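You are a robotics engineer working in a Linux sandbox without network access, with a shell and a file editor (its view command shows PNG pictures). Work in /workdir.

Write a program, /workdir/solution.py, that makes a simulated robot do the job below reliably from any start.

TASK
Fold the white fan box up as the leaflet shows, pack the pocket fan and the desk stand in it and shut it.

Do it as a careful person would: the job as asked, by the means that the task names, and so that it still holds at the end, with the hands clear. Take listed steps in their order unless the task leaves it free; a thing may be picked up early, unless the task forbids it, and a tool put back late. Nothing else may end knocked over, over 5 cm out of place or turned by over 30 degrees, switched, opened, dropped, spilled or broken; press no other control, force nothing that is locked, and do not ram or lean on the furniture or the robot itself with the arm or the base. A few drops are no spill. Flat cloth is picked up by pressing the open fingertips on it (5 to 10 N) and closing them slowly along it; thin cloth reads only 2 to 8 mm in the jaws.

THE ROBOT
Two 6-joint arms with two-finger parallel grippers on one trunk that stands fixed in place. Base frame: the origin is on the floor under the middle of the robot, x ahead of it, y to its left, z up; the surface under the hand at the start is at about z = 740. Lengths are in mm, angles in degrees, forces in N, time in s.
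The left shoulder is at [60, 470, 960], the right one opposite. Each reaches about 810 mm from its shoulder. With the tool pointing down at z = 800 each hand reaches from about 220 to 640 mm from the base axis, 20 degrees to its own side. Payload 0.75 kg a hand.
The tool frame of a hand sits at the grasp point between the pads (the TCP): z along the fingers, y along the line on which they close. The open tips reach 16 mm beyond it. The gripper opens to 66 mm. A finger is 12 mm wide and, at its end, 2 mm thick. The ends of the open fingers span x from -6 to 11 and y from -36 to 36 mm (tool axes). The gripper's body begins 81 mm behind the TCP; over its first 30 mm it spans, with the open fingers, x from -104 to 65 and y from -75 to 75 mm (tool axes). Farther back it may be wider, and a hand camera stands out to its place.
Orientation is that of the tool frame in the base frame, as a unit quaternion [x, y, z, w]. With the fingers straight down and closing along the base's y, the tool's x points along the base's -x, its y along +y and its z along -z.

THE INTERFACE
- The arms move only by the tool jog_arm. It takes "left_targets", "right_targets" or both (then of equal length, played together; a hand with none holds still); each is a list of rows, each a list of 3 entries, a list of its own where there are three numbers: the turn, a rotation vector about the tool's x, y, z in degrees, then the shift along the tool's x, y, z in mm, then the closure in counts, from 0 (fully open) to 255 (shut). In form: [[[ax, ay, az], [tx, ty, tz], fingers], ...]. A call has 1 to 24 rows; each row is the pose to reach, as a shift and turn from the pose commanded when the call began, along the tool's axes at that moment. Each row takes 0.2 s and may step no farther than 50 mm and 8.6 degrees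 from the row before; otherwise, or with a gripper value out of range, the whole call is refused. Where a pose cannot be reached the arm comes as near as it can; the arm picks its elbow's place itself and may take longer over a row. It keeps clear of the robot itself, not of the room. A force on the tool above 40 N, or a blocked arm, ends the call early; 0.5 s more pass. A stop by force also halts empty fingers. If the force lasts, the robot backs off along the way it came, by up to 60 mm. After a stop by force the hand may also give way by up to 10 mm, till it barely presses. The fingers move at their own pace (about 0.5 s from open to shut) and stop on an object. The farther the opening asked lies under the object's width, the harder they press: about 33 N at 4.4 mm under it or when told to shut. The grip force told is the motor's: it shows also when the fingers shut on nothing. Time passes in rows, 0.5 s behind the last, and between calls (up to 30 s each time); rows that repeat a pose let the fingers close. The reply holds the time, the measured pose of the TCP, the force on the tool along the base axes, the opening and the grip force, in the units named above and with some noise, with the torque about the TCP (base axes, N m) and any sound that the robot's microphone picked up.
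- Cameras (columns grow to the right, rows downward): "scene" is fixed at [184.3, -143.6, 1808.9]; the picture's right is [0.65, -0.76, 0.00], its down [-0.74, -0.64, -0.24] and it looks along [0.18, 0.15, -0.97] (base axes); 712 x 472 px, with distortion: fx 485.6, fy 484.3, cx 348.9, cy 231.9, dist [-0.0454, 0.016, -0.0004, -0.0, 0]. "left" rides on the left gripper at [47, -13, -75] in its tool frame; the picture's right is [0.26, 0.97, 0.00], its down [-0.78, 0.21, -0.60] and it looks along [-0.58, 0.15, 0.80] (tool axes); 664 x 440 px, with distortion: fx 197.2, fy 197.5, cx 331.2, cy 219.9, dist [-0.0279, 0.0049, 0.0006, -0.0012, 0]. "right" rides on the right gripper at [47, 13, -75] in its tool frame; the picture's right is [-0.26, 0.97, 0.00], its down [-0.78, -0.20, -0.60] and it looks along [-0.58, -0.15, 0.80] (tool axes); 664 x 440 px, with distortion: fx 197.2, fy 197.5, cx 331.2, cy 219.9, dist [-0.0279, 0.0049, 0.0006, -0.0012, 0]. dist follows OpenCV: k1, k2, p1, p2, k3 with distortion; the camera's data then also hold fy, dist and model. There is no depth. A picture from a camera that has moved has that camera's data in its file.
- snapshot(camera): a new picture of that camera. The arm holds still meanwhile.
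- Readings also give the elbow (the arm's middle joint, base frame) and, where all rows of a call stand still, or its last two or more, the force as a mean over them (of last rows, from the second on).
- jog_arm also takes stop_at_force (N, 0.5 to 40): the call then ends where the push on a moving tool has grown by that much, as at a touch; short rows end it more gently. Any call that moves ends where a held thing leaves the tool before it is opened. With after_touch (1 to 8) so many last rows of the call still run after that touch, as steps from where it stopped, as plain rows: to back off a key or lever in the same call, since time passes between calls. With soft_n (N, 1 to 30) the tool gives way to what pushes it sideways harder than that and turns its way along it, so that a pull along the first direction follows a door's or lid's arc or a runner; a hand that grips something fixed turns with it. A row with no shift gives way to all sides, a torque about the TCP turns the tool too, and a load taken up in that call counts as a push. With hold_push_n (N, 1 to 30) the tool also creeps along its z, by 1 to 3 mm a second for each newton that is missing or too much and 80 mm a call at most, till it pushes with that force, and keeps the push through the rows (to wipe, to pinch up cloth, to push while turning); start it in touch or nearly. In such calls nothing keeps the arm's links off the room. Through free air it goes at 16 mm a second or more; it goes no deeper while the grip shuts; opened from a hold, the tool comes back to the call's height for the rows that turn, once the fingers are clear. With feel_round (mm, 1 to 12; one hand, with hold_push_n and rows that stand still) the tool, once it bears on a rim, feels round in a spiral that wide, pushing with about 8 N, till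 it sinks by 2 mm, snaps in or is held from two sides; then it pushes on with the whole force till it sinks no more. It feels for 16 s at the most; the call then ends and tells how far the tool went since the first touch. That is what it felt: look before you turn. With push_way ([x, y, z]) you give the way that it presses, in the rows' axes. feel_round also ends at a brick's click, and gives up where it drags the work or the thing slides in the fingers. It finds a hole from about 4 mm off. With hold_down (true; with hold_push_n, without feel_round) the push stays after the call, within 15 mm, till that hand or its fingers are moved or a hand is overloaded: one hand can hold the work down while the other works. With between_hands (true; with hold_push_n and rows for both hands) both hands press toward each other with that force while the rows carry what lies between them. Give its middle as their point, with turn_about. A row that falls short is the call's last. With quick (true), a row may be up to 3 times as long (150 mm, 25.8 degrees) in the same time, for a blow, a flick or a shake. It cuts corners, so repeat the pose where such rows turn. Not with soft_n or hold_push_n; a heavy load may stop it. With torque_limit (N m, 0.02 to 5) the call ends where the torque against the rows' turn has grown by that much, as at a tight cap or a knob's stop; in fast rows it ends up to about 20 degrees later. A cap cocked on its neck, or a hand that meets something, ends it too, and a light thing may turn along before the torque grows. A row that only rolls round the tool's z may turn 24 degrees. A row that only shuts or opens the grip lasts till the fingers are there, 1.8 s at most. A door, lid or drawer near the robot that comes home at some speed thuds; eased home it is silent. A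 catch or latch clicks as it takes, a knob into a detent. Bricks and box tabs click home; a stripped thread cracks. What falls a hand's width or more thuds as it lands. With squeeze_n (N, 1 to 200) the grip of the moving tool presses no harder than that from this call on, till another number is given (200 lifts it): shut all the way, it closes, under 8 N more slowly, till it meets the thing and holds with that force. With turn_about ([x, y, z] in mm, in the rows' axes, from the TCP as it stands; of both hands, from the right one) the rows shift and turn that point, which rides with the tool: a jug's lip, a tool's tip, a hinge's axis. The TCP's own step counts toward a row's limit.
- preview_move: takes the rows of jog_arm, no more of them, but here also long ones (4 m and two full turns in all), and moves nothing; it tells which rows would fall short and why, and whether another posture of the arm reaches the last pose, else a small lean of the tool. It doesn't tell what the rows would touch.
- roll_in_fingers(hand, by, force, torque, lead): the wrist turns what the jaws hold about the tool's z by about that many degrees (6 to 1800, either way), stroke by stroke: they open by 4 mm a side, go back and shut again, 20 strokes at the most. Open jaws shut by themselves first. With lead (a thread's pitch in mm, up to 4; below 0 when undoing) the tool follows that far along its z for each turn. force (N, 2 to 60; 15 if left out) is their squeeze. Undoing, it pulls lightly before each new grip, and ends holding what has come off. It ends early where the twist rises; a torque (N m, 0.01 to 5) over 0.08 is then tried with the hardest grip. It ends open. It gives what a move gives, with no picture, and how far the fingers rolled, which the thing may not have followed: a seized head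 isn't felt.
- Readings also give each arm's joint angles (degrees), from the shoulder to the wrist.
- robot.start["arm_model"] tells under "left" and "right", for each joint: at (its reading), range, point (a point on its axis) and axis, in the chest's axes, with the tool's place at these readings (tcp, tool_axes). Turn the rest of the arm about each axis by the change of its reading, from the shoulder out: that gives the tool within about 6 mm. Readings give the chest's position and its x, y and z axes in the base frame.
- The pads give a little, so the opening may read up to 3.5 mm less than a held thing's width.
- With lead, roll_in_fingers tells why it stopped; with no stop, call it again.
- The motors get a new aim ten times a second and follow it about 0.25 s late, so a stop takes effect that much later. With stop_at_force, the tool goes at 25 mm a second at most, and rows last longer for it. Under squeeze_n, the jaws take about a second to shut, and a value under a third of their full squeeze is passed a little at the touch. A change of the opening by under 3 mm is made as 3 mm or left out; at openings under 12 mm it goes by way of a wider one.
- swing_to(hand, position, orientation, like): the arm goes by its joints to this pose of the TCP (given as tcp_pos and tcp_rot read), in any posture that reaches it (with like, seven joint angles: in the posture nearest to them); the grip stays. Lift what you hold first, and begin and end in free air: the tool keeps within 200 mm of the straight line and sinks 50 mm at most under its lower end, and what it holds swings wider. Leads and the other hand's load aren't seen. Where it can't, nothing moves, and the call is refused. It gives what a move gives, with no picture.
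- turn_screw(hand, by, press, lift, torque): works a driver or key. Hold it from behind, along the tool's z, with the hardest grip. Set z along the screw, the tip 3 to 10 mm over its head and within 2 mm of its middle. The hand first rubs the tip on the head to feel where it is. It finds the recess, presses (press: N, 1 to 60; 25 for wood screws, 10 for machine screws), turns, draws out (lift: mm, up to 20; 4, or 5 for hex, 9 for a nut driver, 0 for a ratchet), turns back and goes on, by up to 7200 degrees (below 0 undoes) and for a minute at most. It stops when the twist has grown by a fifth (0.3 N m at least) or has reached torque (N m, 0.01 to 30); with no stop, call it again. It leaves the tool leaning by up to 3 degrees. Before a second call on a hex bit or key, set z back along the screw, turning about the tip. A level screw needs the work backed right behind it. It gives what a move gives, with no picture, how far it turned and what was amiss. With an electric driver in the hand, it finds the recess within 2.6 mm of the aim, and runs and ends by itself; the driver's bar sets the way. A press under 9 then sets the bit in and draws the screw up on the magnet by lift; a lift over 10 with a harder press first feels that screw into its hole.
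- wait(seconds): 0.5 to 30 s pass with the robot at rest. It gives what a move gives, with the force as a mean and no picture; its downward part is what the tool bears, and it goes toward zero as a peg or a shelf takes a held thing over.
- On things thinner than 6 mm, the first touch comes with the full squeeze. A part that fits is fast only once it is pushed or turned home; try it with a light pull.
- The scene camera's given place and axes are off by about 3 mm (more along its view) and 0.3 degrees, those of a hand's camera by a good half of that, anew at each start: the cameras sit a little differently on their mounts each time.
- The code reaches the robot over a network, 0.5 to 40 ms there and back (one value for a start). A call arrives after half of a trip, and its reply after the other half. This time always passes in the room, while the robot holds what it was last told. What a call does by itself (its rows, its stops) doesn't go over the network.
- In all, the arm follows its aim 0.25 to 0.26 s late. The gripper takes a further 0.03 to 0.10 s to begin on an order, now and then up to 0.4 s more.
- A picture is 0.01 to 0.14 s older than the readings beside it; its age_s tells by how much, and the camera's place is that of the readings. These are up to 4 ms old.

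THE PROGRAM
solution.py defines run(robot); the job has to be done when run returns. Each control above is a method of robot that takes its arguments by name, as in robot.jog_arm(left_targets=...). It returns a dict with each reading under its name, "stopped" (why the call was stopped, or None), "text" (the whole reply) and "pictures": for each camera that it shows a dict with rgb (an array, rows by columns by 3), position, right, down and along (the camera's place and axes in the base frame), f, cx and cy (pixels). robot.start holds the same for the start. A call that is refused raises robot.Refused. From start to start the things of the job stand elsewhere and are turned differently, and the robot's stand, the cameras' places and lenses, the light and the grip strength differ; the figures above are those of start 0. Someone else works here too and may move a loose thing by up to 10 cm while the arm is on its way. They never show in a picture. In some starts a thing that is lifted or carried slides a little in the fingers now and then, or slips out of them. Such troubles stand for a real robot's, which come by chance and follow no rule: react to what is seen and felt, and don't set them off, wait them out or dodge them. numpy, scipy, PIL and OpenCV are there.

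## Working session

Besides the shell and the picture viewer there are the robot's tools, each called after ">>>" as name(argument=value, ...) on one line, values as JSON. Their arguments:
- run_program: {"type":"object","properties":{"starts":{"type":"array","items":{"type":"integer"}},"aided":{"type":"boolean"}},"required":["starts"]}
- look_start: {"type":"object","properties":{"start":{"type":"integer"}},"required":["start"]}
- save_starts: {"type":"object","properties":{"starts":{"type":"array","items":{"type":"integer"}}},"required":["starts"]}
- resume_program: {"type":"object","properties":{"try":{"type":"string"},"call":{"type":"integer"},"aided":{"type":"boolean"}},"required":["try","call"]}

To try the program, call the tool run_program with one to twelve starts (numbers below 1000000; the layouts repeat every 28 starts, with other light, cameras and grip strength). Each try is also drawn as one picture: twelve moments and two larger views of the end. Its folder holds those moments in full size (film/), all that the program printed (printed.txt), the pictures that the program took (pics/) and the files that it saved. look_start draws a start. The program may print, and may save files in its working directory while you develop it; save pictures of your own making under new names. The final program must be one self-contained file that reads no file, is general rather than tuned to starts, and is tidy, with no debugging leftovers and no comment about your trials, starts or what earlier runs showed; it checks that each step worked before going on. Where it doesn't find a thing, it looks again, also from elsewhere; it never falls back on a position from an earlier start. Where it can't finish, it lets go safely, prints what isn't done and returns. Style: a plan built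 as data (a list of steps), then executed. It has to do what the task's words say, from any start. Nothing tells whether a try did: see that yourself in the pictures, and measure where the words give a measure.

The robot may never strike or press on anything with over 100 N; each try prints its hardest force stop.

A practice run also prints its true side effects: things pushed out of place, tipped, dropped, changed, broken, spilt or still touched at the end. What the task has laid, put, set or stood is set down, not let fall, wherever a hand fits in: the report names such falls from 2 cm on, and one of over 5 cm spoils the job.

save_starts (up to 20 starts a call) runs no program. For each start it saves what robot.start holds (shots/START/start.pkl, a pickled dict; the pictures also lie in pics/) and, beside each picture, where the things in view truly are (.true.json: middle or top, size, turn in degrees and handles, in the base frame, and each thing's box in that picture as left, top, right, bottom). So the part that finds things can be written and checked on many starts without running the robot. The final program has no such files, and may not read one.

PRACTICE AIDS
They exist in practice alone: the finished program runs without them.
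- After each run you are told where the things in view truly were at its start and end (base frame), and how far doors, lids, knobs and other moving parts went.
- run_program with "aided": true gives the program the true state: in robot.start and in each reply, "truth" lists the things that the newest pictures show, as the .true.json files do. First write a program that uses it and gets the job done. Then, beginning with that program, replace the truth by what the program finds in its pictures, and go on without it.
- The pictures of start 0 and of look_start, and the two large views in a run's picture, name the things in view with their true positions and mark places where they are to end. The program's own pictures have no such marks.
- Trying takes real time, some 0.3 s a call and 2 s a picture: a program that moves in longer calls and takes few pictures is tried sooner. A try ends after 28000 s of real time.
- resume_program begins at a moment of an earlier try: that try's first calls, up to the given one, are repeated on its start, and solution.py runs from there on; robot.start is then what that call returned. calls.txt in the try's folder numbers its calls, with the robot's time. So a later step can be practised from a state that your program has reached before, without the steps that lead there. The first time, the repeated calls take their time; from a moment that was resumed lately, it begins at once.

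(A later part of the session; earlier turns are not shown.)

```bash
cd /workdir && cat src/p6_handling.py | head -330
```

```text
# ---------------------------------------------------------------- holding and sliding the blank

def hold(job, hand, u, v, lean=30, force=18, width=6, height=CARD):
    """Presses the card down with one hand's fingertips."""
    def at(z, lean):
        return finger_at((u, v, height + z), attitude(-90 * SIDE[hand], lean))

    lean = job.lean_for(hand, lean, lambda lean: (at(0, lean), at(110, lean)))
    job.go(**{hand: [at(110, lean)]})
    job.glance(hand)
    job.go(**{hand: [Aim(at(80, lean), width), at(25, lean)]})
    job.go(step=8, **{hand: [at(6, lean), at(0, lean), pushing(0, 0, -force / 2), pushing(0, 0, -force)]})


def slide(job, goal, force=10):
    """Slides the blank over the table to goal, under the fingertips of both hands."""
    beyond = blend(job.box, goal, 1.08)
    spots = {'left': 10 if job.folds['inner'] > 7 else 150, 'right': -195}
    skew = np.tan(np.radians(np.clip(place_of(job.box)[2], -35, 35))) / 2

    def at(hand, z, lean):
        return finger_at((max(skew * spots[hand], 0), spots[hand], CARD + z), attitude(-90 * SIDE[hand], lean))

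    def extremes(hand, lean):
        return [frame @ at(hand, z, lean) for frame in (job.box, beyond) for z in (0, 110)]

    leans = {hand: job.lean_for(hand, 10, partial(extremes, hand), np.eye(4)) for hand in HANDS}
    job.go(**{hand: [at(hand, 110, leans[hand])] for hand in HANDS})
    job.glance('left')
    job.go(**{hand: [Aim(at(hand, 80, leans[hand]), 20), at(hand, 25, leans[hand])] for hand in HANDS})
    job.go(step=8, **{hand: [at(hand, 6, leans[hand]), at(hand, 0, leans[hand]), pushing(0, 0, -force / 2),
                             pushing(0, 0, -force)] for hand in HANDS})
    paths = {}
    for hand in HANDS:
        tips = [blend(job.box, beyond, t) @ job.aimed(hand) for t in np.linspace(0, 1, 11)]
        pulls = [.8 * force * (B - A)[:2, 3] / max(np.linalg.norm((B - A)[:2, 3]), .6) for A, B in zip(tips, tips[1:])]
        paths[hand] = [Aim(T, None, (*pull, -force)) for T, pull in zip(tips[1:], pulls)]
    job.go(np.eye(4), step=12, rest=2, **paths)
    job.box = goal
    job.go(**{hand: [pushing(0, 0, -force)] for hand in HANDS})
    job.lift_off(*HANDS)


def drag(job, goal):
    """Draws the box over the table to goal by its rolled front wall."""
    grasp = pose([0, RIM_V, RIM_Z - 22], attitude(0, 10))
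    job.go(left=[Aim(pose([0, 0, 110]) @ grasp, OPEN)])
    job.glance('left')
    job.go(left=[Aim(pose([0, 0, 45]) @ grasp, 32)])
    job.go(step=10, left=[grasp])
    job.grip('left', 0, squeeze=20, rest=5)
    job.box = goal
    job.go(step=12, swing=3, rest=2, left=[grasp])
    job.grip('left', 32)
    job.lift_off('left')


# Where the box is to stand for a step, and by how much it may lie nearer, farther or turned.
Station = namedtuple('Station', 'x yaw nearer farther turned')
FAR, NEAR, MIDDLE = Station(332, -5, 15, 12, 4), Station(422, -8, 4, 10, 4), Station(405, -7, 3, 8, 4)
FRONT, TURNED, FREE = Station(395, -7, 25, 18, 7), Station(400, 10, 6, 16, 4), Station(395, 6, 25, 25, 10)


def place_for(job, station):
    """A station's place; it moves out and to the left where the table may begin too far from the robot."""
    x = max(station.x, min(job.first_x - 95, 365))
    return x, 30 + 2 * (x - station.x), station.yaw


def bring_to(job, station):
    place = place_for(job, station)
    for leeway in (1.1, 1.6, 2.2, 4):
        dx, dy, dyaw = place_of(job.box) - place
        if np.linalg.norm([max(-dx / station.nearer, dx / station.farther), dy / 20, dyaw / station.turned]) <= leeway:
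            return
        (drag if 'front' in job.fixed else slide)(job, level(*place))
        job.survey()
    raise Trouble('the blank does not slide to its place')


# ---------------------------------------------------------------- bending a flat panel up

# A crease's frame has x outward along the flat panel; the hand faces along its y (way = 1) or against it.
Crease = namedtuple('Crease', 'place length hand way pinch bend holder rest_angle')
Pinch = namedtuple('Pinch', 'along lean slant roll opening squeeze firm', defaults=[OPEN, 14, False])
Bend = namedtuple('Bend', 'along lean peak dwell ramp force lift most', defaults=[None] * 4)
WING = Pinch(0, 15, 2.9, 34, squeeze=17), Bend(0, 15, 172, 4, 10, 2.5, 2.5, 8), (0, 0, 15), 97
CREASES = {
    'far side': Crease((126.5, 0, 0), 53.2, 'left', -1, Pinch(35, 25, 2.5, 30),
                       Bend(35, 30, 148, 10, 6, 2.5, 2.5, 10), (-45, -17), 88),
    'near side': Crease((-126.5, 0, 180), 53.2, 'left', 1, Pinch(-45, 0, 2.5, 30),
                        Bend(-35, 15, 148, 10, 6, 2.5, 2.5, 9), (45, -17), 88),
    'inner': Crease((0, 123.9, 90), 51.6, 'left', -1, Pinch(30, 0, 2.6, 43, 60),
                    Bend(-30, 5, 90, 4, 10, 6, 1, 16), (-25, -52, 45), 35),
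    'far wing': Crease((122, -191, 0), 45, 'right', 1, *WING),
    'near wing': Crease((-122, -191, 180), 45, 'right', -1, *WING),
    'flap': Crease((0, -235.2, -90), 44.5, 'right', 1, Pinch(0, 15, 2.4, 34, OPEN, 18, True), Bend(0, 5, 120, 3), (0, 0, 15), 66)}
# Try after try: degrees of slant and newtons of squeeze that are added to a pinch, and whether it presses firmly.
PINCH_TRIES = (0, 0, False), (0, 4, True), (-.5, 0, True), (.5, 3, False)
SPRING_SET = .575


def pinch_up(job, crease, slant, squeeze, firm):
    """Pinches a flat panel between its edge and a finger pressed on its neighbour, and rolls it up a little."""
    hand, arm, (along, lean, _, roll, opening, *_) = crease.hand, job.arms[crease.hand], crease.pinch
    draw, press = (7, 26) if firm else (2, 20)

    def go(*aims, **options):
        job.go(job.box @ level(*crease.place, z=0), **options, **{hand: aims})

    def at(tilt, x, z, width, lean):
        return finger_at((x, along, z), turn([0, tilt, 0]) @ attitude(90 * crease.way, lean), crease.way, width)

    x = crease.length + 6 - opening
    at = partial(at, lean=job.lean_for(hand, lean, lambda lean: (at(slant, x, 95, OPEN, lean), at(-roll, x, 0, 50, lean)),
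                                       job.box @ level(*crease.place, z=0)))
    go(Aim(at(slant, x, 95, OPEN), OPEN))
    job.glance(hand)
    go(Aim(at(slant, x, 25, opening), opening))
    go(at(slant, x, 10, opening), step=8)
    job.settle(hand)
    go(at(slant, x, CARD, opening), pushing(0, 0, -6), step=3)
    go(Aim(None, crease.length + 1, (-3, 0, -6)), rest=3, squeeze=30)
    width = arm.width
    x = (inv(job.box @ level(*crease.place, z=0)) @ arm.tip())[0, 3] - width / 2
    try:
        go(Aim(at(slant, x, CARD + 1.5, width), None, (0, 0, -press / 2)),
           Aim(at(slant, x, CARD, width), None, (0, 0, -.75 * press)), pushing(-draw * firm, 0, -press))
        job.grip(hand, crease.length - 8, squeeze=squeeze)
        go(*[Aim(at(tilt, x, CARD, width), None, (-draw, 0, -press)) for tilt in (-8, -roll)], swing=1.7)
        job.wait(2)
        go(at(-.75 * roll, x, CARD, width), at(-roll / 2, x, CARD, width), pushing(0, 0, 0), step=6, swing=5)
    except Slipped:
        pass
    go(*[Aim(at(-roll / 2, x - 8, 6, OPEN), OPEN, (0, 0, 0))] * 3, at(-roll / 2, x - 8, 25, OPEN), at(0, x - 8, 70, OPEN),
       step=4, squeeze=200)


def bend_over(job, crease, angle, peak):
    """Bends a panel that stands at angle on to peak with the outer finger, and keeps it there a while."""
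    hand, length, (along, lean, _, dwell, ramp, force, lift, most) = crease.hand, crease.length, crease.bend

    def go(*aims, **options):
        job.go(job.box @ level(*crease.place, z=0), **options, **{hand: aims})

    def at(x, z, lean):
        return finger_at((x, along, z), turn([0, ramp, 0]) @ attitude(90 * crease.way, lean), -crease.way)

    def under(angle, effort=1, depth=15):
        (c, s), pad = unit(angle), unit(85 - ramp)
        if angle < 85 - ramp:
            edge = np.array([length * c + HALF * s, HALF + length * s - HALF * c])
            point = edge - pad * min(depth, (edge[1] - 2) / pad[1])
        else:
            point = (length - depth) * c + HALF * s, HALF + (length - depth) * s - HALF * c
        push = -force * s - np.interp(angle, [35, 65], [7, 0]), 0, lift * c * np.interp(angle, [30, 60], [.3, 1])
        return Aim(at(*point), None, effort * np.array(push))

    at = partial(at, lean=job.lean_for(hand, lean, lambda lean: [at(length + 10, z, lean) for z in (0, 95)],
                                       job.box @ level(*crease.place, z=0)))
    outside, low, first = (length + 10, 2.5, 8) if angle < 55 else (length * unit(angle)[0] + 28, length - 15, 66)
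    go(Aim(at(outside, 95), OPEN))
    job.glance(hand)
    go(at(outside, low + 18))
    go(at(outside, low), step=6)
    go(*[under(a) for a in span(first, 66, 6)], step=5)
    go(*[under(a) for a in np.linspace(66, peak, 11)], step=8, rest=1)
    job.press_on(hand, most, 2)
    for _ in range(dwell // 2):
        job.press_on(hand, most, 1)
        job.wait(1.3)
    clear = max(22, length * unit(SPRING_SET * peak - 15)[0] + 12)
    go(*[under(a, 0) for a in np.linspace(peak, 75, 7)], at(clear, length - 15), at(clear, length + 30), step=14)


def wring_over(job, crease, angle, peak, opening=30):
    """Takes a panel that stands at angle by its faces and turns it about its crease; a low one is taken twice."""
    hand, length, (along, lean, _, dwell, *_) = crease.hand, crease.length, crease.bend

    def go(*aims, **options):
        job.go(job.box @ level(*crease.place, z=0), **options, **{hand: aims})

    def at(slope, point, finger=0, lean=0):
        R = turn([0, 90 - slope, 0]) @ attitude(90 * crease.way, lean)
        return finger_at((point[0], along, HALF + point[1]), R, finger, opening)

    at = partial(at, lean=job.lean_for(hand, lean, lambda lean: [at(a, 20 * unit(a), 0, lean) for a in (50, peak)],
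                                       job.box @ level(*crease.place, z=0)))
    go(Aim(at(90, (length, 95)), OPEN))
    job.glance(hand)
    for goal in (72, peak) if angle < 35 else (peak,):
        slope, edge = max(angle, 50), length * unit(angle) + HALF * unit(angle - 90)
        depth = min(24, (edge[1] - 1) / unit(slope)[1])
        tip, outer = edge - depth * unit(slope), -crease.way
        go(Aim(at(slope, tip + (12, 0) + 45 * unit(slope), outer), opening))
        go(at(slope, tip + (12, 0), outer), at(slope, tip + (1, 0), outer), step=7)
        go(Aim(at(slope, (length - depth) * unit(slope)), 0), step=2, rest=5, squeeze=30)
        if goal == peak:
            job.lift_off(OTHER[hand])
            job.go(**{OTHER[hand]: [pose([0, -130 * SIDE[hand], 150], attitude(90 * SIDE[hand], 27))]})
        with suppress(Slipped):
            go(*[Aim(at(a, (length - depth) * unit(a)), None, (0, 0, -3)) for a in np.linspace(slope, goal, 6)], swing=5)
            job.wait(dwell)
            angle = SPRING_SET * goal
            go(*[Aim(at(a, (length - depth) * unit(a)), None, (0, 0, 0)) for a in np.linspace(goal, max(angle, 50), 4)])
        job.grip(hand, opening)
        job.go(step=15, **{hand: [job.aimed(hand) @ pose([0, 0, -45])]})


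def fold_panel(job, name, bend=bend_over, enough=7):
    """Pinches a panel up till it stands at enough degrees to get under it, and bends it past its place."""
    crease = CREASES[name]

    def keep_down():
        if not job.arms[OTHER[crease.hand]].push.any():
            hold(job, OTHER[crease.hand], *crease.holder)

    for slant, squeeze, firm in PINCH_TRIES:
        if job.folds[name] < enough:
            keep_down()
            pinch_up(job, crease, crease.pinch.slant + slant, crease.pinch.squeeze + squeeze, crease.pinch.firm or firm)
            job.folds[name] = 12
            job.survey({name: 12}, [crease.hand], behind=270)
    if job.folds[name] < 7:
        raise Trouble(f'the {name} did not come up from the table')
    keep_down()
    peak = job.peaks.get(name, crease.bend.peak)
    if name in job.peaks and job.folds[name] > crease.rest_angle / 2:
        peak = min(peak + np.clip((crease.rest_angle - job.folds[name]) / SPRING_SET, 0, 20), 176)
    bend(job, crease, job.folds[name], peak)
    job.peaks[name], job.folds[name] = peak, crease.rest_angle
    job.lift_off(OTHER[crease.hand])


# ---------------------------------------------------------------- the ears and the side walls

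def fold_ear(job, name, peak, radius=43, height=17):
    """Swings an ear of a standing side wall inward with the corner of the outer finger."""
    su, sv = 1 if 'far' in name else -1, 1 if 'front' in name else -1
    hand = 'left' if sv > 0 else 'right'

    def at(angle, lean, z=height, off=HALF, force=0):
        (c, s), width = unit(angle), np.interp(angle, [-30, 0, 45], [OPEN, 44, 34])
        R = attitude(-sv * (90 - su * np.interp(angle, [70, 155], [0, 55])), lean)
        point = np.array([su * (127.5 - radius * s + off * c), sv * (60.7 + radius * c + off * s), z])
        return Aim(pose(point - R[:, 1] * su * sv * width / 2 + R[:, 0] * TIP_HALF, R), width,
                   (-su * c * force, -sv * s * force, 0))

    first = int(np.clip(job.folds[name] - 3, -33, -15))
    hold(job, OTHER[hand], -45 * su, -17 * sv)
    at = partial(at, lean=job.lean_for(hand, 22, lambda lean: [at(first, lean, 110, 16).pose] + [
        at(a, lean).pose for a in (first, 45, 90, peak)]))
    job.go(**{hand: [at(first, z=110, off=16)]})
    job.glance(hand)
    job.go(**{hand: [at(first, z=68, off=16)]})
    job.go(step=12, **{hand: [at(first, off=16)]})
    peak += 4 * job.attempt
    job.go(step=7, **{hand: [at(a, force=1.5 * (a > 0)) for a in (*range(first, peak - 8, 15), peak)]})
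    job.press_on(hand, 8)
    job.wait(3)
    job.go(step=12, **{hand: [at(a) for a in (135, 120, 100, 80)] + [at(75, off=12), at(75, z=90, off=12)]})
    job.folds[name] = 85
    job.go(**{hand: [pose([0, 130 * sv, 150], attitude(-90 * sv, 27))]})
    job.lift_off(OTHER[hand])


def square_side(job, name):
    """Pushes a side wall upright again, as folding its ears leaves it leaning outward."""
    su = 1 if 'far' in name else -1

    def at(u, z, lean):
        return Aim(finger_at((su * u, 35, z), attitude(-90, lean), su, 60), 60)

    hold(job, 'right', -45 * su, -17)
    at = partial(at, lean=job.lean_for('left', 30, lambda lean: [at(150, z, lean).pose for z in (39, 100)]))
    job.go(left=[at(150, 100)])
    job.glance('left')
    job.go(step=10, left=[at(150, 39)])
    job.go(step=4, rest=3, left=[at(123 - 2 * job.attempt, 39)])
    job.go(step=8, left=[at(145, 39), at(145, 90)])
    job.folds[name] = 89
    job.go(left=[pose([0, 130, 150], attitude(-90, 27))])
    job.lift_off('right')


# ---------------------------------------------------------------- the rolled front wall

RIM_V, RIM_Z, BASE_HOLDER = 60.8, 55.9, (-30, -12, 38)


def on_inner(front, rim, inner, r):
    """(v, z) of the point on the inner wall's under side that is r from its crease, and the way it bends."""
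    angle = front + rim + inner
    point = (64.1, HALF) + 53.1 * unit(front) + 6.7 * unit(front + rim) + r * unit(angle) + HALF * unit(angle - 90)
    return point, angle


def inner_edge(job):
    return on_inner(job.folds['front'], job.folds['rim'], job.folds['inner'], 54.6)[0]


def raise_front(job, u=30):
    """Bends the front wall up against the ears with the outer finger under the creased inner wall."""
    def at(v, z, push=(0, 0)):
        return Aim(finger_at((u, v, z), attitude(0, 5, -27), 1), OPEN, np.r_[0, push])

    def under(front):
        point, angle = on_inner(front, 5, 72, 10)
        return at(*point, np.interp(front, [0, 30, 90], [11, 9, 8]) * unit(angle + 75))

    hold(job, 'right', *BASE_HOLDER)
    v, z = inner_edge(job)
    job.go(left=[at(v + 12, 110)])
    job.glance('left')
    job.go(step=12, left=[at(v + 12, z + 5), at(v + 4, z - 8), at(140, 10), at(130, 10)])
    job.follow(5, left=[under(front) for front in (0, 8, 16, 26, 38, 50, 62, 74, 83, 87)])
    job.go(step=10, left=[under(front)._replace(push=(0, 0, 0)) for front in (75, 60, 48)] + [at(125, 55), at(135, 115)])
    job.folds['front'] = 45
    job.lift_off('right')


def on_wall(v, z, push=(0, 0), width=OPEN):
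    """The left hand astride the front wall, with its inner fingertip at (v, z)."""
    return Aim(finger_at((30, v, z), attitude(0, 5), -1, width), width, np.r_[0, push])


def lay_inner_over(job, last):
    """Pushes the front wall up by the inner wall and bends that over the ears; returns the aims it went through."""
    rim, bend = job.folds['rim'], job.folds['rim'] + job.folds['inner']
    stages = [(job.folds['front'], 0, bend, 1), (62, 2, bend + 6, 2), (74, 3, bend + 13, 3), (84, 5, bend + 23, 4),
```

```bash
cd /workdir && cp solution.py dev/solution_126.py && dev/go "" && cat solution.py && cat src/p5_job.py
```

```text
import sys; sys.path.insert(0,'/workdir/dev')
import harness
def run(robot): harness.main(robot, )
# ---------------------------------------------------------------- what is known of the work

PARKED = {hand: pose([310, SIDE[hand] * 400, TABLE + 230], attitude(-15 * SIDE[hand], 12)) for hand in HANDS}
# Poses of the left hand (x, y, height, facing, lean, roll) from which its camera sees the flat blank.
CALIBRATION_POSES = [(330, 200, 130, -90, 0, 0), (400, 160, 90, -50, 20, 30), (330, 60, 130, -90, 20, -50),
                     (440, 40, 110, -45, 35, -30), (320, -30, 110, -80, 30, 40), (300, 120, 90, -120, 10, 0)]
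# Poses of the left hand (x, y, facing) from which its camera sees its half of the table.
LOOKOUTS = [(310, 400, -15), (450, 380, 0), (400, 300, -80), (400, 480, -90)]


class Job(Hands):
    """The hands with what the cameras have shown: the box's place and folds, the fan and the stand."""

    def __init__(self, robot):
        super().__init__(robot)
        self.folds, self.fixed, self.peaks = dict.fromkeys(BLANK.hinges, 0.), {'rim'}, {}
        self.seen, self.places, self.packed, self.views = dict(self.folds), {}, {}, []
        self.scene_error, self.calibrated, self.first_x, self.attempt = np.eye(4), False, None, 0
        self.casts = {camera: [colour_cast(picture)] for camera, picture in robot.start['pictures'].items()}

    def eye_of(self, camera, picture, angles=None):
        return camera_pose(picture) @ self.scene_error if camera == 'scene' else self.arms[camera].eye(angles)

    def snap(self, camera):
        picture = self.call('snapshot', camera=camera)['pictures'][camera]
        casts = self.casts[camera] = sorted(self.casts[camera] + [colour_cast(picture)], key=lambda cast: cast[0] / cast[2])
        return View(camera, picture, self.eye_of(camera, picture), casts[(len(casts) - 1) // 2])

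    def fix(self, **folds):
        """Notes folds that a catch holds; they are not looked for again."""
        self.folds.update(folds)
        self.fixed.update(folds)

    def park(self):
        for hand in HANDS:
            self.swing(hand, PARKED[hand])

    def look_out(self, hand, k):
        x, y, facing = LOOKOUTS[k]
        self.go(np.eye(4), step=45, **{hand: [pose([x, SIDE[hand] * y, TABLE + 230], attitude(SIDE[hand] * facing, 12))]})
        return self.snap(hand)

    def calibrate(self, sightings):
        """Fits the joints' offsets and the cameras' errors to (view, joint readings) of the flat blank."""
        box, seen = self.box, []
        for view, angles in sightings:
            view.eye = self.eye_of(view.camera, view.picture, angles)
            fit = fit_card([view], box, self.folds, [1e-3] * 3, {}, [(30, 30, 30, 10, 10, 10)], (40, 25, 15, 8, 4, 2.5, 2.5))
            if fit.found > 60 and fit.share > .55:
                spread = np.linalg.inv(fit.knowledge[-6:, -6:]) + np.diag([.4] * 3 + [.08] * 3) ** 2
                seen.append((view, angles, inv(box) @ fit.eyes[0], np.linalg.cholesky(np.linalg.inv(spread)).T))
        doubt = np.r_[50, 50, 20, 3, 3, 5, .3, .3, .3, [1, 1, 1, 2, 2, 2.5, .3, .3, .3, .2, .2, .2] * 2]

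        def misfit(x):
            self.box, self.scene_error = box @ level(*x[:3], z=0), twist(x[3:9])
            for arm, own in zip(self.arms.values(), x[9:].reshape(2, 12)):
                arm.offsets, arm.mount_error = own[:6], twist(own[6:])
            return np.concatenate([x / doubt] + [
                weight @ gap(inv(self.box @ eye) @ self.eye_of(view.camera, view.picture, angles), np.eye(4))
                for view, angles, eye, weight in seen])

        solution = least_squares(misfit, np.zeros(len(doubt)), x_scale=doubt, loss='soft_l1', f_scale=3, max_nfev=12)
        good = np.linalg.norm(misfit(solution.x)[len(doubt):].reshape(-1, 6), axis=1) < 10
        return all(sum(ok for ok, (view, *_) in zip(good, seen) if view.camera == hand) >= 5 for hand in HANDS)

    def best_reading(self, views, wanted):
        """Reads the views as expected; if that fits badly, also with less of the last change and the box elsewhere."""
        ears = {name: self.folds[name] for name in EARS if BLANK.panels[name].parent in wanted}
        bounds = {name: angle + 30 for name, angle in {**wanted, **ears}.items() if name not in self.fixed}
        fits = []
        for moved in (False, True):
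            for part in (1, .5, 0) if bounds else (1,):
                folds = {**self.folds, **{name: part * self.folds[name] + (1 - part) * self.seen[name] for name in bounds}}
                fits.append(read_card(views, search_box(views, folds) if moved else self.box, folds, bounds, self.fixed))
                if fits[-1].share > .75:
                    return fits[-1]
        return max(fits, key=lambda fit: fit.found * fit.share)

    def survey(self, wanted=None, hands=HANDS, behind=110):
        """Looks at the box from the front and from behind, and finds it anew if it is not where it was."""
        for last in (False, True):
            stand = level(*np.clip(place_of(self.box), (300, -120, -20), (440, 150, 20)))
            self.go(step=40, **{hand: [self.risen(hand, 150), Aim(inv(self.box) @ stand @ pose(
                [0, 110 if hand == 'left' else -behind, 170], attitude(-90 * SIDE[hand], 27)), OPEN)] for hand in hands})
            self.views = [self.snap(camera) for camera in ('scene', *hands)]
            fit = self.best_reading(self.views, wanted or {})
            shift = np.linalg.norm(gap(fit.box, self.box)[:2])
            if fit.share > .45 and fit.found > 100:
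                self.box, self.folds, self.seen = fit.box, fit.folds, dict(fit.folds)
                if shift < 30 or last:
                    return
        raise Trouble('the box does not look as it should')

    def glance(self, hand, held=False):
        """Corrects the box's place by the camera of a hand that is about to touch it."""
        view = self.snap(hand)
        fit = fit_card([view], self.box, self.folds, (6, 6, 2), {}, [(.5, .5, .5, .1, .1, .1)])
        if fit.share >= .45 and fit.found > 50:
            self.box = fit.box
        elif fit.share < .45 and fit.sought > 30 and not held:
            fit = read_card([self.snap('scene'), view], self.box, self.folds, {}, self.fixed)
            if fit.share < .45 or np.linalg.norm(gap(fit.box, self.box)[:2]) > 12:
                raise Trouble('the box is no longer where it was')

    def watch(self, hand, *guesses):
        """Reads the box's place, the lid and the flap while the hands stay at work, from the likeliest guess at them."""
        views, eye_doubt = [self.snap('scene'), self.snap(hand)], [(1.5, 1.5, 2, .15, .15, .15), (.5, .5, .5, .1, .1, .1)]
        fits = [fit_card(views, self.box, {**self.folds, **guess}, (3, 3, 1), {'flap': 1, **dict.fromkeys(guess, 8)}, eye_doubt,
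                         (25, 15, 8, 4, 2.5, 2.5)) for guess in guesses]
        fit = max(fits, key=lambda fit: fit.found * fit.share)
        if fit.share < .45:
            raise Trouble('the box does not look as it should')
        self.box, self.folds = fit.box, fit.folds

    def seek(self, name, views, places):
        """How well a thing shows at the best of the places, on the table or on the card, and that place."""
        card = apply(self.box, BLANK.footprint(self.folds)[0])
        on_card = cKDTree(card[:, :2]).query(places[:, :2])[0] < 25
        finds = [find_thing(views, name, PURPLE, places)] if name == 'fan' else []
        if name == 'stand' and on_card.any():
            finds.append(find_stand_on_card(views, places[on_card]))
        if not on_card.all():
            finds.append(find_thing(views, name, THINGS[name].on_table, places[~on_card]))
        return max(finds, key=itemgetter(0))

    def locate(self, name, hand):
        """Finds the fan or the stand on the table, from more and more places till it shows well."""
        places, views = grid(span(170, 730, 10), span(-650, 650, 10), THINGS[name].turns), []
        for looker, k in [(looker, k) for looker in (hand, OTHER[hand]) for k in range(len(LOOKOUTS))]:
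            views.append(self.look_out(looker, k))
            score, place = self.seek(name, views + ([] if k else [self.snap('scene')]), places)
            if score > THINGS[name].clear_score:
                self.places[name] = place
                return
        raise Trouble(f'the {name} was not found')

    def shows_inside(self, name):
        """Whether the last survey shows a thing in the box, plainly or where it was set down; notes its place."""
        inside = grid(span(-100, 100, 10), span(-50, 50, 10), THINGS[name].turns)
        inside[:, :2] = apply(self.box, inside * (1, 1, 0))[:, :2]
        near = inside[np.abs(inside - self.places[name])[:, :2].max(1) < 26]
        for places, least in [(inside, .6), (near, .4)][:1 + (len(near) > 0)]:
            finds = [find_thing(self.views, name, PURPLE, places)] if name == 'fan' else [
                find_stand_on_card(views, places) for views in (self.views, self.views[-1:])]
            score, place = max(finds, key=itemgetter(0))
            if score > least:
                self.places[name], self.packed[name] = place, place_of(inv(self.box) @ level(*place))
                return True
        return False

    def still_lies(self, name, hand, close=False):
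        """Looks for a thing from a hand above it and notes its place; from close by, too little shows to refine that."""
        before = self.places[name]
        near = before + grid(span(-130, 130, 10), span(-130, 130, 10), THINGS[name].turns)
        score, place = self.seek(name, [self.snap(hand)], near)
        shift = np.abs(outline_of(name, place) - outline_of(name, before)).max()
        faint = score < THINGS[name].clear_score - .1
        if score > .35 and (close and shift < 24 or faint and shift < 10):
            return True
        if faint:
            self.go(**{hand: [self.risen(hand, 150)]})
            self.locate(name, hand)
            return False
        self.places[name] = place
        return shift < 10


def get_bearings(job):
    """Finds the blank, calibrates both arms on it, and finds the fan and the stand."""
    job.park()
    scene = job.snap('scene')
    rough = search_box([scene] + [job.look_out(hand, 2) for hand in HANDS if job.attempt], job.folds)
    fit = read_card([scene], rough, job.folds, {})
    if fit.found < 50:
        raise Trouble('the blank was not found')
    job.box = fit.box
    job.first_x = job.first_x or job.box[0, 3]
    sightings = [(scene, None)]
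    for hand in HANDS:
        arm, s, own = job.arms[hand], SIDE[hand], []
        for x, y, z, facing, lean, roll in CALIBRATION_POSES:
            position = [x, s * y + np.clip(job.box[1, 3] - 30, -150, 120) / 2, TABLE + z]
            job.go(np.eye(4), step=45, **{hand: [pose(position, attitude(s * facing, lean) @ turn([0, 0, s * roll]))]})
            own.append((job.snap(hand), arm.angles))
        job.go(np.eye(4), step=45, **{hand: [PARKED[hand]]})
        arm.mount = fit_mount([view for view, _ in own], arm.mount)
        sightings += own
    if not (job.calibrate(sightings) or job.calibrate(sightings)):
        raise Trouble('the pictures of the blank do not agree')
    job.locate('fan', 'left')
    job.locate('stand', 'right')
    job.calibrated = True
```

>>> run_program(starts=[309], aided=true)

```text
start 309: the program ran to its end; ended at 1001 s after 663 calls; force stops 0; side effects: none; picture: runs/127_start309/film.png
truly, at the start (base frame, mm): white fan box middle [415.0, -42.0, 741.0], turned 178.0 degrees; pocket fan middle [498.0, 366.0, 751.0], turned 101.0 degrees; white fan box inside top [415.0, -43.0, 743.0], turned 178.0 degrees; desk stand middle [467.0, -378.0, 748.0], turned 8.0 degrees; white fan box lid middle [410.0, -218.0, 741.0], turned to -0.0 degrees (shut 90.0, open 0.0); white fan box lid flap middle [407.0, -299.0, 741.0], turned to -0.0 degrees (shut 90.0, open 0.0); white fan box back wall middle [412.0, -132.0, 741.0], turned to -0.0 degrees (shut 90.0, open 0.0); white fan box right lid wing middle [268.0, -217.0, 741.0], turned to 0.0 degrees (shut 90.0, open 0.0); white fan box left lid wing middle [551.0, -225.0, 741.0], turned to 0.0 degrees (shut 90.0, open 0.0); white fan box right back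 ear middle [259.0, -127.0, 741.0], turned to 0.0 degrees (shut 90.0, open 0.0); white fan box left back ear middle [565.0, -136.0, 741.0], turned to 0.0 degrees (shut 90.0, open 0.0); white fan box right front ear middle [265.0, 53.0, 741.0], turned to -0.0 degrees (shut 90.0, open 0.0); white fan box right side middle [262.0, -37.0, 741.0], turned to 0.0 degrees (shut 90.0, open 0.0); white fan box wall top middle [418.0, 79.0, 741.0], turned to -0.0 degrees (shut 90.0, open 0.0); white fan box front wall middle [418.0, 49.0, 741.0], turned to -0.0 degrees (shut 90.0, open 0.0); white fan box inner wall middle [419.0, 108.0, 741.0], turned to -0.0 degrees (shut 90.0, open 0.0)
truly, at the end (base frame, mm): white fan box middle [403.0, 28.0, 741.0], turned -171.0 degrees; white fan box wall top middle [394.0, 88.0, 795.0], turned to 88.5 degrees (shut 90.0, open 0.0); white fan box front wall middle [393.0, 91.0, 768.0], turned to 89.5 degrees (shut 90.0, open 0.0); white fan box inner wall middle [394.0, 84.0, 769.0], turned to 90.7 degrees (shut 90.0, open 0.0); white fan box lid flap middle [395.0, 80.0, 766.0], turned to 84.4 degrees (shut 90.0, open 0.0); white fan box right back ear middle [317.0, -48.0, 768.0], turned to 89.5 degrees (shut 90.0, open 0.0); white fan box back wall middle [413.0, -37.0, 768.0], turned to 87.8 degrees (shut 90.0, open 0.0); white fan box lid middle [404.0, 21.0, 791.0], turned to 95.4 degrees (shut 90.0, open 0.0); white fan box right side middle [278.0, 8.0, 768.0], turned to 89.8 degrees (shut 90.0, open 0.0); white fan box right lid wing middle [286.0, 4.0, 772.0], turned to 97.2 degrees (shut 90.0, open 0.0)
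truly, parts that move: white fan box lid turns from 90 (shut) to 0 (open) degrees: -0 at the start, -0.1 to 95.4 on the way, 95.4 at the end; white fan box lid flap turns from 90 (shut) to 0 (open) degrees: -0 at the start, -0 to 118.5 on the way, 84.4 at the end; white fan box back wall turns from 90 (shut) to 0 (open) degrees: -0 at the start, -0.1 to 90.6 on the way, 87.8 at the end; white fan box right lid wing turns from 90 (shut) to 0 (open) degrees: 0 at the start, 0 to 171.5 on the way, 97.2 at the end; white fan box left lid wing turns from 90 (shut) to 0 (open) degrees: 0 at the start, 0 to 171.5 on the way, 98.3 at the end; white fan box right back ear turns from 90 (shut) to 0 (open) degrees: 0 at the start, -24.9 to 160.1 on the way, 89.5 at the end; white fan box left back ear turns from 90 (shut) to 0 (open) degrees: 0 at the start, -27.9 to 161.4 on the way, 89.5 at the end; white fan box right front ear turns from 90 (shut) to 0 (open) degrees: -0 at the start, -25 to 149.7 on the way, 89.6 at the end
```

```bash
cd /workdir && cp dev/solution_126.py solution.py && awk '$2>735 && $2<850' runs/126_start309/calls.txt | awk '{printf "%s:%s:%s ", $1,$2,substr($4,1,4)}'; echo; ls runs/126_start309/pics | grep png | tr '\n' ' ' | fold -w 200 | tail -8; ls runs/126_start309/pics | wc -l
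```

```text
498:737.4:jog_ 499:740.3:jog_ 500:742.1:wait 501:744.0:wait 502:746.9:jog_ 503:749.6:jog_ 504:751.3:jog_ 505:751.4:snap 506:751.4:snap 507:751.5:snap 508:753.5:jog_ 509:753.5:snap 510:754.9:jog_ 511:756.6:jog_ 512:759.8:jog_ 513:759.8:snap 514:761.0:jog_ 515:761.9:jog_ 516:762.6:jog_ 517:764.0:jog_ 518:765.3:jog_ 519:766.4:jog_ 520:772.5:jog_ 521:777.6:jog_ 522:780.1:wait 523:781.7:jog_ 524:785.8:jog_ 525:789.4:jog_ 526:789.4:snap 527:789.4:snap 528:793.0:jog_ 529:793.1:snap 530:794.9:jog_ 531:797.2:jog_ 532:800.3:jog_ 533:802.0:jog_ 534:805.5:wait 535:807.5:jog_ 536:809.0:jog_ 537:810.1:jog_ 538:810.9:jog_ 539:813.2:jog_ 540:815.5:jog_ 541:818.3:jog_ 542:819.8:jog_ 543:823.5:jog_ 544:827.0:wait 545:829.6:jog_ 546:831.1:jog_ 547:832.4:jog_ 548:833.5:jog_ 549:837.3:jog_ 550:837.3:snap 551:837.3:snap 552:837.4:snap 553:838.5:jog_ 554:838.5:prev 555:841.2:jog_ 556:841.3:snap 557:842.4:jog_ 558:842.4:snap 559:843.5:jog_ 560:843.5:snap 561:844.4:jog_ 562:845.1:jog_ 563:845.8:jog_ 564:846.9:jog_ 
_right.png 372_left.png 388_scene.png 389_left.png 390_right.png 392_right.png 396_left.png 411_scene.png 412_left.png 413_right.png 415_right.png 419_left.png 440_right.png 459_scene.png 460_left.png
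 461_right.png 463_left.png 467_right.png 482_scene.png 483_right.png 485_right.png 495_scene.png 496_left.png 497_right.png 499_left.png 507_scene.png 508_left.png 509_right.png 511_left.png 515_righ
t.png 530_scene.png 531_right.png 533_right.png 543_scene.png 544_left.png 545_right.png 547_left.png 551_right.png 564_scene.png 565_right.png 567_right.png 589_scene.png 590_left.png 591_right.png 5
95_left.png 597_left.png 599_left.png 608_left.png 613_scene.png 614_left.png 615_right.png 619_right.png 621_right.png 623_right.png 631_right.png 636_scene.png 637_left.png 638_right.png 640_left.pn
g 645_right.png 657_scene.png 658_left.png 659_right.png 661_left.png 676_scene.png 677_left.png 693_scene.png 694_left.png 695_right.png 697_scene.png 698_left.png 699_right.png 701_left.png 709_scen
e.png 710_left.png 711_right.png 713_left.png 727_scene.png 728_left.png 747_scene.png 748_left.png 755_scene.png 756_left.png 757_right.png 759_scene.png 760_left.png 761_right.png 763_scene.png 764_
left.png 765_right.png 767_left.png 775_scene.png 776_left.png 777_right.png 779_left.png 793_scene.png 794_left.png 813_scene.png 814_left.png 821_scene.png 822_left.png 823_right.png 825_scene.png 8
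26_left.png 827_right.png 829_scene.png 830_left.png 831_right.png 833_left.png 841_scene.png 842_left.png 843_right.png 845_left.png 432
```

```bash
cd /workdir && cat src/p3_vision.py | head -175; cat dev/w; cat dev/s
```

```text
# ---------------------------------------------------------------- pictures

def camera_pose(picture):
    axes = np.array([picture['right'], picture['down'], picture['along']]).T
    return pose(picture['position'], Rotation.from_matrix(axes).as_matrix())


def sample(image, pixels, order=1):
    return map_coordinates(image, [pixels[..., 1], pixels[..., 0]], order=order, mode='nearest')


def colour_cast(picture):
    """The colour of the brightest things short of glare in a picture, which are white or grey ones as a rule."""
    pixels = picture['rgb'][::3, ::3].reshape(-1, 3)
    pixels = pixels[pixels.max(1) < 246] + 8.
    low, high = np.percentile(pixels[:, 2], [93, 98])
    white = np.median(pixels[(pixels[:, 2] >= low) & (pixels[:, 2] <= high)], 0)
    return white / white[1]


class View:
    """A picture with the pose of its camera, its colours and the rims of the white faces in it."""

    def __init__(self, camera, picture, eye, cast):
        self.camera, self.picture, self.eye, self.focal = camera, picture, eye, picture['f']
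        image = cv2.GaussianBlur(((picture['rgb'] + 8.) / cast).astype(np.float32), (0, 0), .8)
        red, green, blue = cv2.split(image)
        warmth = np.log(np.minimum(red, 263 / cast.max()) / np.minimum(blue, 263 / cast.max()))
        wood = green[(np.abs(warmth - .42) < .1) & (green > 50)]
        light = green / (np.median(wood) if len(wood) > 1000 else 115)
        purple = np.clip(8 * np.minimum(np.log(blue / green) - .06, np.log(red / green) + .02), 0, 1) * (light > .25)
        white = np.clip((.3 - warmth) * 5, 0, 1) * (light > .9)
        grille = cv2.getStructuringElement(cv2.MORPH_ELLIPSE, (5, 5) if camera == 'scene' else (13, 13))
        purple, pale = (cv2.morphologyEx(mask.astype(np.float32), cv2.MORPH_CLOSE, grille)
                        for mask in (purple, np.maximum(purple, white)))
        glare = picture['rgb'][..., 2] > 240
        self.dark = (light < .55) | ((light < .72) & (warmth < .15))
        self.colours = {'purple': purple, 'not purple': (1 - purple) * ~self.dark * ~glare, 'pale': pale,
                        'white': white * (1 - purple), 'wood': np.clip((warmth - .1) * 5, 0, 1 - pale) * (light > .3)}
        relief = 20 * np.log(green / cv2.GaussianBlur(green, (0, 0), 4 if camera == 'scene' else 6)) * (light > .35)
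        self.colours.update(lit=np.clip(relief, 0, 1), shaded=np.clip(-relief, 0, 1))
        self.find_edges(red, blue, warmth, light)

    def find_edges(self, red, blue, warmth, light):
        slope = np.dstack([cv2.Sobel(blue, cv2.CV_32F, 1, 0), cv2.Sobel(blue, cv2.CV_32F, 0, 1)]) / 8
        steepness = np.linalg.norm(slope, axis=2)
        rows, columns = np.nonzero((steepness > 4) & (light > .45))
        pixels, normals = np.c_[columns, rows].astype(float), -normed(slope[rows, columns])
        before, here, after = (sample(steepness, pixels + d * normals) for d in (-1, 0, 1))
        crest = (here >= before) & (here > after)
        pixels += normals * (.5 * (before - after) / np.minimum(before - 2 * here + after, -1e-6))[:, None]
        pixels, normals = pixels[crest], normals[crest]

        def beside(image, d):
            return sample(image, pixels + d * normals)

        white = (np.abs(beside(warmth, -2) - .08) < .2) & (beside(light, -2) > .7)
        brown = (beside(warmth, 1.3) > beside(warmth, -2) + .04) & (beside(red, 1.3) > .25 * beside(red, -2))
        table = (beside(warmth, 3.5) > beside(warmth, -3) + .15) & (beside(blue, -3) > 1.25 * beside(blue, 3.5))
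        edges = np.c_[pixels, normals]
        self.edges, self.trees = {False: edges[white & brown], True: edges[white & brown & table]}, {}

    def project(self, points):
        """Pixels of points in the camera's frame."""
        p = self.picture
        x, y = (points[..., i] / np.maximum(points[..., 2], 1e-3) for i in (0, 1))
        k1, k2, p1, p2, k3 = p['dist']
        r = np.minimum(x * x + y * y, 6)
        s = 1 + r * (k1 + r * (k2 + r * k3))
        return np.stack([p['f'] * (x * s + 2 * p1 * x * y + p2 * (r + 2 * x * x)) + p['cx'],
                         p['fy'] * (y * s + p1 * (r + 2 * y * y) + 2 * p2 * x * y) + p['cy']], -1)

    def cells(self, points):
        """Rows and columns of points in the camera's frame, and whether the picture holds them."""
        pixels = np.round(np.clip(self.project(points), -1, 9999)).astype(int)
        height, width = self.dark.shape
        shown = (points[..., 2] > 10) & (pixels >= 4).all(-1) & (pixels < (width - 4, height - 4)).all(-1)
        return pixels[..., 1] * shown, pixels[..., 0] * shown, shown

    def match(self, eye, frames, reach, panels=np.full(len(BLANK.names), True)):
        """Pairs the card's rims with the nearest like edges; eye is the camera's pose in the box frame."""
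        points, across, panel, bare = BLANK.white_rims(frames, eye[:3, 3], self.focal, panels)
        local = apply(inv(eye), points)
        rows, columns, shown = self.cells(local)
        coarse = reach > 6
        keep = shown & ~self.dark[rows, columns] & (bare | (not coarse))
        points, across, panel, local = points[keep], across[keep] @ eye[:3, :3], panel[keep], local[keep]
        pixels = self.project(local)
        along = normed(self.project(local + np.cross(across, normed(local))) - pixels)
        normals = np.c_[along[:, 1], -along[:, 0]]
        normals *= np.sign((normals * (self.project(local + across) - pixels)).sum(1))[:, None]
        edges = np.r_[self.edges[coarse], [[-1e4, 0, 0, 0]]]
        if reach not in self.trees:
            self.trees[reach] = cKDTree(edges * (1, 1, 1.5 * reach, 1.5 * reach))
        distance, nearest = self.trees[reach].query(np.c_[pixels, 1.5 * reach * normals])
        miss = ((pixels - edges[nearest, :2]) * normals).sum(1)
        found = distance < 1.3 * reach
        return points, local, panel, normals, np.where(found, miss, 0), found


Fit = namedtuple('Fit', 'box folds eyes knowledge sought found share')


def fit_card(views, box, folds, box_doubt, fold_doubt, eye_doubt, reaches=(12, 7, 4, 4, 2.5, 2.5)):
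    """Fits the box's place, its folds and a small error of each camera to the edges in the views.

    The doubts are standard deviations about the values given.
    """
    hinges = BLANK.hinges
    doubt = np.r_[box_doubt, [fold_doubt.get(name, 1e-3) for name in hinges], np.concatenate(eye_doubt)]
    x, shared = np.zeros(len(doubt)), 3 + len(hinges)

    def state():
        return (box @ level(*x[:3], z=0), {name: folds[name] + d for name, d in zip(hinges, x[3:])},
                [view.eye @ twist(d) for view, d in zip(views, x[shared:].reshape(-1, 6))])

    for reach in np.repeat(reaches, 2):
        now, angles, eyes = state()
        frames = BLANK.frames(angles)
        axes = np.array([F[:3, :3] @ np.r_[BLANK.panels[name].axis, 0] for name, F in zip(hinges, frames[1:])])
        pivots = np.array([apply(F, np.r_[BLANK.panels[name].point, HALF]) for name, F in zip(hinges, frames[1:])])
        knowledge, pull, found_all = np.zeros((len(x), len(x))), x / doubt ** 2, []
        for i, (view, eye) in enumerate(zip(views, eyes)):
            eye = inv(now) @ eye
            points, local, panel, normals, miss, found = view.match(eye, frames, reach)
            sideways = np.c_[normals, -(normals * local[:, :2]).sum(1) / local[:, 2]] * view.focal / local[:, 2:]
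            slope = sideways @ eye[:3, :3].T
            J = np.zeros((len(points), len(x)))
            J[:, :3] = np.c_[slope[:, :2], np.radians(np.cross(points, slope)[:, 2])]
            swings = np.cross(axes, points[:, None] - pivots)
            J[:, 3:shared] = np.radians((swings * slope[:, None]).sum(2)) * BLANK.carried[panel]
            J[:, shared + 6 * i:shared + 6 * i + 6] = -np.c_[sideways, np.radians(np.cross(local, sideways))]
            weight = found / (1 + (4 * miss / reach) ** 2) * min(1, (4 / reach) ** 2)
            knowledge += J.T @ (J * weight[:, None])
            pull += J.T @ (weight * miss)
            found_all.append(found)
        x -= np.linalg.solve(knowledge + np.diag(doubt ** -2), pull)
    found = np.concatenate(found_all)
    return Fit(*state(), knowledge, len(found), found.sum(), found.sum() / max(len(found), 1))


def read_card(views, box, folds, bounds, fixed=()):
    """The box's place and folds; the hinges in bounds are tried at all angles up to their bound."""
    changed = list(bounds)
    eye_doubt = [(1.5, 1.5, 2, .15, .15, .15) if view.camera == 'scene' else (.7, .7, .7, .15, .15, .15) for view in views]
    fold_doubt = {name: 3 for name in BLANK.hinges if (folds[name] or name in changed) and name not in fixed}
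    fit = fit_card(views, box, folds, (10, 10, 4), fold_doubt, eye_doubt)
    if not changed:
        return fit

    def agreement(angles, hinge, others):
        """How well the panels on a hinge show, less those on the other hinges."""
        own = np.array([BLANK.hangs_on(name, hinge) and not any(BLANK.hangs_on(name, other) for other in others)
                        for name in BLANK.names])
        frames, total = BLANK.frames(angles), -sum(abs(angles[name] - folds[name]) for name in changed) / 12
        for view, eye in zip(views, fit.eyes):
            miss, found = view.match(inv(fit.box) @ eye, frames, 2.5, own)[4:]
            total += (found * np.exp(-(miss / 1.6) ** 2 / 2) - .3).sum()
        return total

    def likely(angles, hinge):
        trials = [{**angles, hinge: angle} for angle in span(-40 if hinge in EARS else 0, bounds[hinge], 2)]
        scores = np.array([agreement(trial, hinge, changed[changed.index(hinge) + 1:]) for trial in trials])
        return [trials[k] for k in np.argsort(-scores) if scores[k] == scores[max(k - 3, 0):k + 4].max()]

    readings = likely(fit.folds, changed[0])[:3]
    for hinge in changed[1:]:
        readings = [likely(angles, hinge)[0] for angles in readings]
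    best = max(readings, key=lambda angles: agreement(angles, changed[0], []))
    return fit_card(views, fit.box, best, (5, 5, 2), fold_doubt, eye_doubt, (4, 4, 2.5, 2.5))


def search(views, colours, inside, around, places):
    """The place (x, y, yaw) where the inside points show the first colour and those around the second."""
    points, best = np.r_[inside, around], (-np.inf, None)
#!/bin/bash
# dev/w RUN FROM TO : compact call lines
cd /workdir; dev/v $1 $2 $3 | grep -v ">> [^s]" | sed -E 's/ (fan|stand)@\[[^]]*\][-0-9]*( tilt[0-9]+)?//g; s/ \. / /; s/\| ([0-9]+),([-0-9]+),74[12],/|\1,\2,/' | cut -c1-${W:-170}
#!/bin/bash
# dev/s RUN : one line per run + troubles + repeated steps
cd /workdir
for d in runs/$1*; do python3 - $d <<'P'
import sys,re
L=open(sys.argv[1]+'/out.txt').read().split('\n');o=[];step=None;n=0;starts=[]
for l in L:
    m=re.match(r'(\d+) == (\d+)',l)
    if m:starts.append((int(m[2]),int(m[1])));step=m[2]
    if '!!' in l or ('>> ' in l and 'heard' in l and 'click' not in l):o.append(f'   [{step}] '+l[:170])
print('##',sys.argv[1][5:],'DONE' if any('== DONE' in l for l in L) else 'FAIL',' '.join(f'{k}@{n}' for k,n in starts))
last=None
for x in o[:int(12)]:print(x)
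P
done
```

```bash
cd /workdir && python3 - <<'EOF'
import cv2,numpy as np
R='runs/126_start309/pics/'
names=['551_right','565_right','567_right','591_right','590_left','589_scene']
ims=[]
for n in names:
    im=cv2.imread(R+n+'.png')
    if 'scene' in n: im=cv2.resize(im[120:330,220:540],(664,440))
    cv2.putText(im,n,(5,20),0,.7,(0,255,255),2); ims.append(im)
cv2.imwrite('/tmp/m.png',np.vstack([np.hstack(ims[i:i+2]) for i in (0,2,4)]))
EOF
cat runs/126_start309/pics/591_right.json | head -c 800; grep -A45 "== 16" runs/127_start309/out.txt | cut -c1-200
```

```text
{"position": [448.9, -314.1, 974.6], "right": [-0.9898, 0.0777, 0.1197], "down": [0.1413, 0.4138, 0.8993], "along": [0.0202, 0.907, -0.4205], "f": 197.2, "cx": 331.2, "cy": 219.9, "fy": 197.5, "dist": [-0.0279, 0.0049, 0.0006, -0.0012, 0], "model": "radial", "age_s": 0.049}497 == 16 crease the flap
498 . hold:9 l:-1.9,-1.9,109.9 e-1.9,3.0,-4.2 w66 p0,0,0 F-5,8,0 | 401,31,742,9
499 glance left 401.4,31.0,9.1 d 0.4,4.5,0.1 n158 s0.98 err 0.4,-0.0,0.1
500 . hold:11 l:-0.9,-3.1,26.1 e-0.8,1.8,-3.0 w5 p0,0,0 F0,-1,3 | 401,31,742,9
501 . hold:12 l:-1.0,-2.9,3.6 e-1.0,1.9,-0.5 w5 p0,0,-18 F-5,9,28 | 402,30,741,9
502 . pinch_up:117 r:4.2,-251.2,94.0 e-0.7,1.5,-0.9 w66 p0,0,0 F-6,-3,-0 | 402,30,741,9
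503 glance right 402.7,27.1,9.1 d 0.8,-4.0,-0.0 n71 s0.99 err 0.7,-2.9,0.1
504 . pinch_up:119 r:4.5,-251.8,26.0 e-0.3,0.9,1.1 w66 p0,0,0 F2,1,4 | 402,30,741,9
505 . pinch_up:120 r:5.1,-251.7,11.1 e0.2,1.0,1.2 w66 p0,0,0 F1,1,4 | 402,30,741,9
506 . pinch_up:121 r:4.7,-253.8,9.8 e-0.2,-1.1,-0.1 w66 p0,0,0 F1,-0,3 | 402,30,741,9
507 . pinch_up:121 r:4.2,-253.4,9.5 e-0.6,-0.7,-0.4 w66 p0,0,0 F-4,-1,0 | 402,30,741,9
508 . pinch_up:121 r:4.5,-253.2,9.8 e-0.3,-0.5,-0.1 w66 p0,0,0 F-4,-2,0 | 402,30,741,9
509 . pinch_up:122 r:5.0,-253.0,0.9 e0.2,-0.3,-1.8 w66 p0,0,-6 F-3,-1,6 | 402,30,741,9
510 . pinch_up:123 r:5.5,-254.8,1.0 e0.7,-2.1,-1.7 w48 p-0,3,-6 F-3,-3,13 | 402,30,741,9
511 . pinch_up:127 r:5.4,-255.0,0.4 e0.5,-0.1,-2.7 w47 p-0,7,-26 F0,-3,30 | 402,30,741,9
512 . pinch_up:129 r:5.5,-254.9,0.3 e0.6,-0.1,-2.8 w46 p-0,7,-26 F1,-3,32 | 402,30,741,9
513 . pinch_up:130 r:5.8,-251.3,14.1 e0.9,-1.2,-3.2 w42 p-0,7,-26 F-1,-8,26 | 402,30,741,9 flap=35
514 . pinch_up:131 | 402,30,741,9
515 . pinch_up:132 r:5.6,-257.0,10.3 e0.8,-3.6,-0.8 w39 p0,0,0 F4,1,-2 | 402,30,741,9 flap=20
516 . pinch_up:135 r:5.5,-255.6,73.5 e0.7,0.3,2.2 w66 p0,0,0 F8,4,-3 | 402,30,741,9 flap=16
517 . survey:83 r:-1.3,-269.7,168.3 e-1.3,0.3,-1.7 w66 p0,0,0 F-7,-1,-0 | 402,30,741,9
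519 survey  402.8,24.9,9.0 d -0.3,-2.2,-0.0 n532 s0.90 err 0.8,-5.1,0.0 lid=4/-0 flap*=14/16 Nfe=85/90
520 . wring_over:189 r:3.1,-280.0,94.8 e-0.4,-0.3,-1.9 w66 p0,0,0 F-8,-3,1 | 402,30,741,9
521 glance right 402.5,26.5,9.0 d -0.1,1.6,0.0 n54 s1.00 err 0.5,-3.5,0.0
522 . wring_over:195 r:4.3,-302.6,45.0 e1.7,-1.5,-1.7 w30 p0,0,0 F1,0,1 | 402,30,741,9
523 . wring_over:196 r:1.6,-262.1,11.6 e-1.0,-1.1,-0.6 w30 p0,0,0 F-4,-1,3 | 402,30,741,9
524 . wring_over:197 r:3.1,-256.5,29.5 e0.5,0.2,2.5 w3 p0,0,0 F9,1,-5 | 402,30,741,9 lid=4 flap=36 back=2
525 . wring_over:202 r:3.6,-247.2,33.0 e0.3,-1.6,-0.3 w3 p0,0,-3 F1,-0,-4 | 402,30,741,9 flap=61 back=0
526 . wring_over:203 | 402,30,741,9 flap=63
527 . wring_over:205 r:3.4,-254.2,26.6 e0.7,2.5,-0.5 w2 p0,0,0 F2,2,3 | 402,30,741,9 flap=46
528 . wring_over:206 r:2.3,-256.8,25.5 e-0.4,-0.1,-1.5 w30 p0,0,0 F-2,1,2 | 402,30,741,9 lid=0 flap=33
529 . wring_over:207 r:-1.3,-285.6,63.7 e-0.0,-0.1,2.3 w30 p0,0,0 F7,1,-5 | 402,30,741,9
530 . wring_over:195 r:0.4,-285.2,54.6 e-2.2,-1.5,-1.0 w30 p0,0,0 F-4,-0,3 | 402,30,741,9
531 . wring_over:196 r:2.5,-247.6,19.0 e-0.1,-3.9,-2.2 w30 p0,0,0 F-5,-2,3 | 402,30,741,9
532 . wring_over:197 r:2.4,-246.5,16.6 e-0.2,2.1,-0.6 w2 p0,0,0 F-1,-0,2 | 402,29,741,9 lid=2 flap=46
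533 . wring_over:199 l:1.1,-1.3,105.7 e1.5,-1.2,-4.3 w5 p0,0,0 F1,-2,-5 | 402,29,741,9
534 . wring_over:200 l:2.4,130.3,149.0 e2.4,0.3,-1.0 w5 p0,0,0 F6,-6,-2 | 402,28,742,9
535 . wring_over:202 r:0.7,-224.6,16.2 e-2.3,0.3,-3.2 w2 p0,0,-3 F-6,-6,3 | 401,30,742,9 lid=0 flap=118
536 . wring_over:203 | 401,30,741,9
537 . wring_over:205 r:3.2,-244.2,19.7 e-0.1,-1.5,-1.1 w2 p0,0,0 F4,1,-0 | 402,26,742,9 flap=68
538 . wring_over:206 r:3.3,-242.7,20.0 e0.1,-0.1,-0.9 w30 p0,0,0 F0,1,-0 | 402,27,742,9
539 . wring_over:207 r:-1.5,-258.1,65.7 e-0.8,0.6,3.0 w30 p0,0,0 F7,2,-5 | 402,27,742,9
540 . fold_panel:232 l:0.8,131.1,150.0 e0.8,1.1,0.0 w5 p0,0,0 F4,-3,-1 | 402,27,742,9
541 . survey:83 l:-0.9,109.2,165.9 e-0.9,-0.8,-4.1 w66 p0,0,0 F-4,4,1 r:-1.0,-269.3,167.4 e-1.0,0.7,-2.6 w66 p0,0,0 F-7,-1,-1 | 402,27,742,9
544 survey  402.4,25.3,9.1 d -0.3,-1.2,0.1 n751 s0.90 err 0.4,-1.7,0.1 back=-4/-0 lid=5/0 flap*=61/67 Nfe=85/90
544 == 17 pack the fan
```

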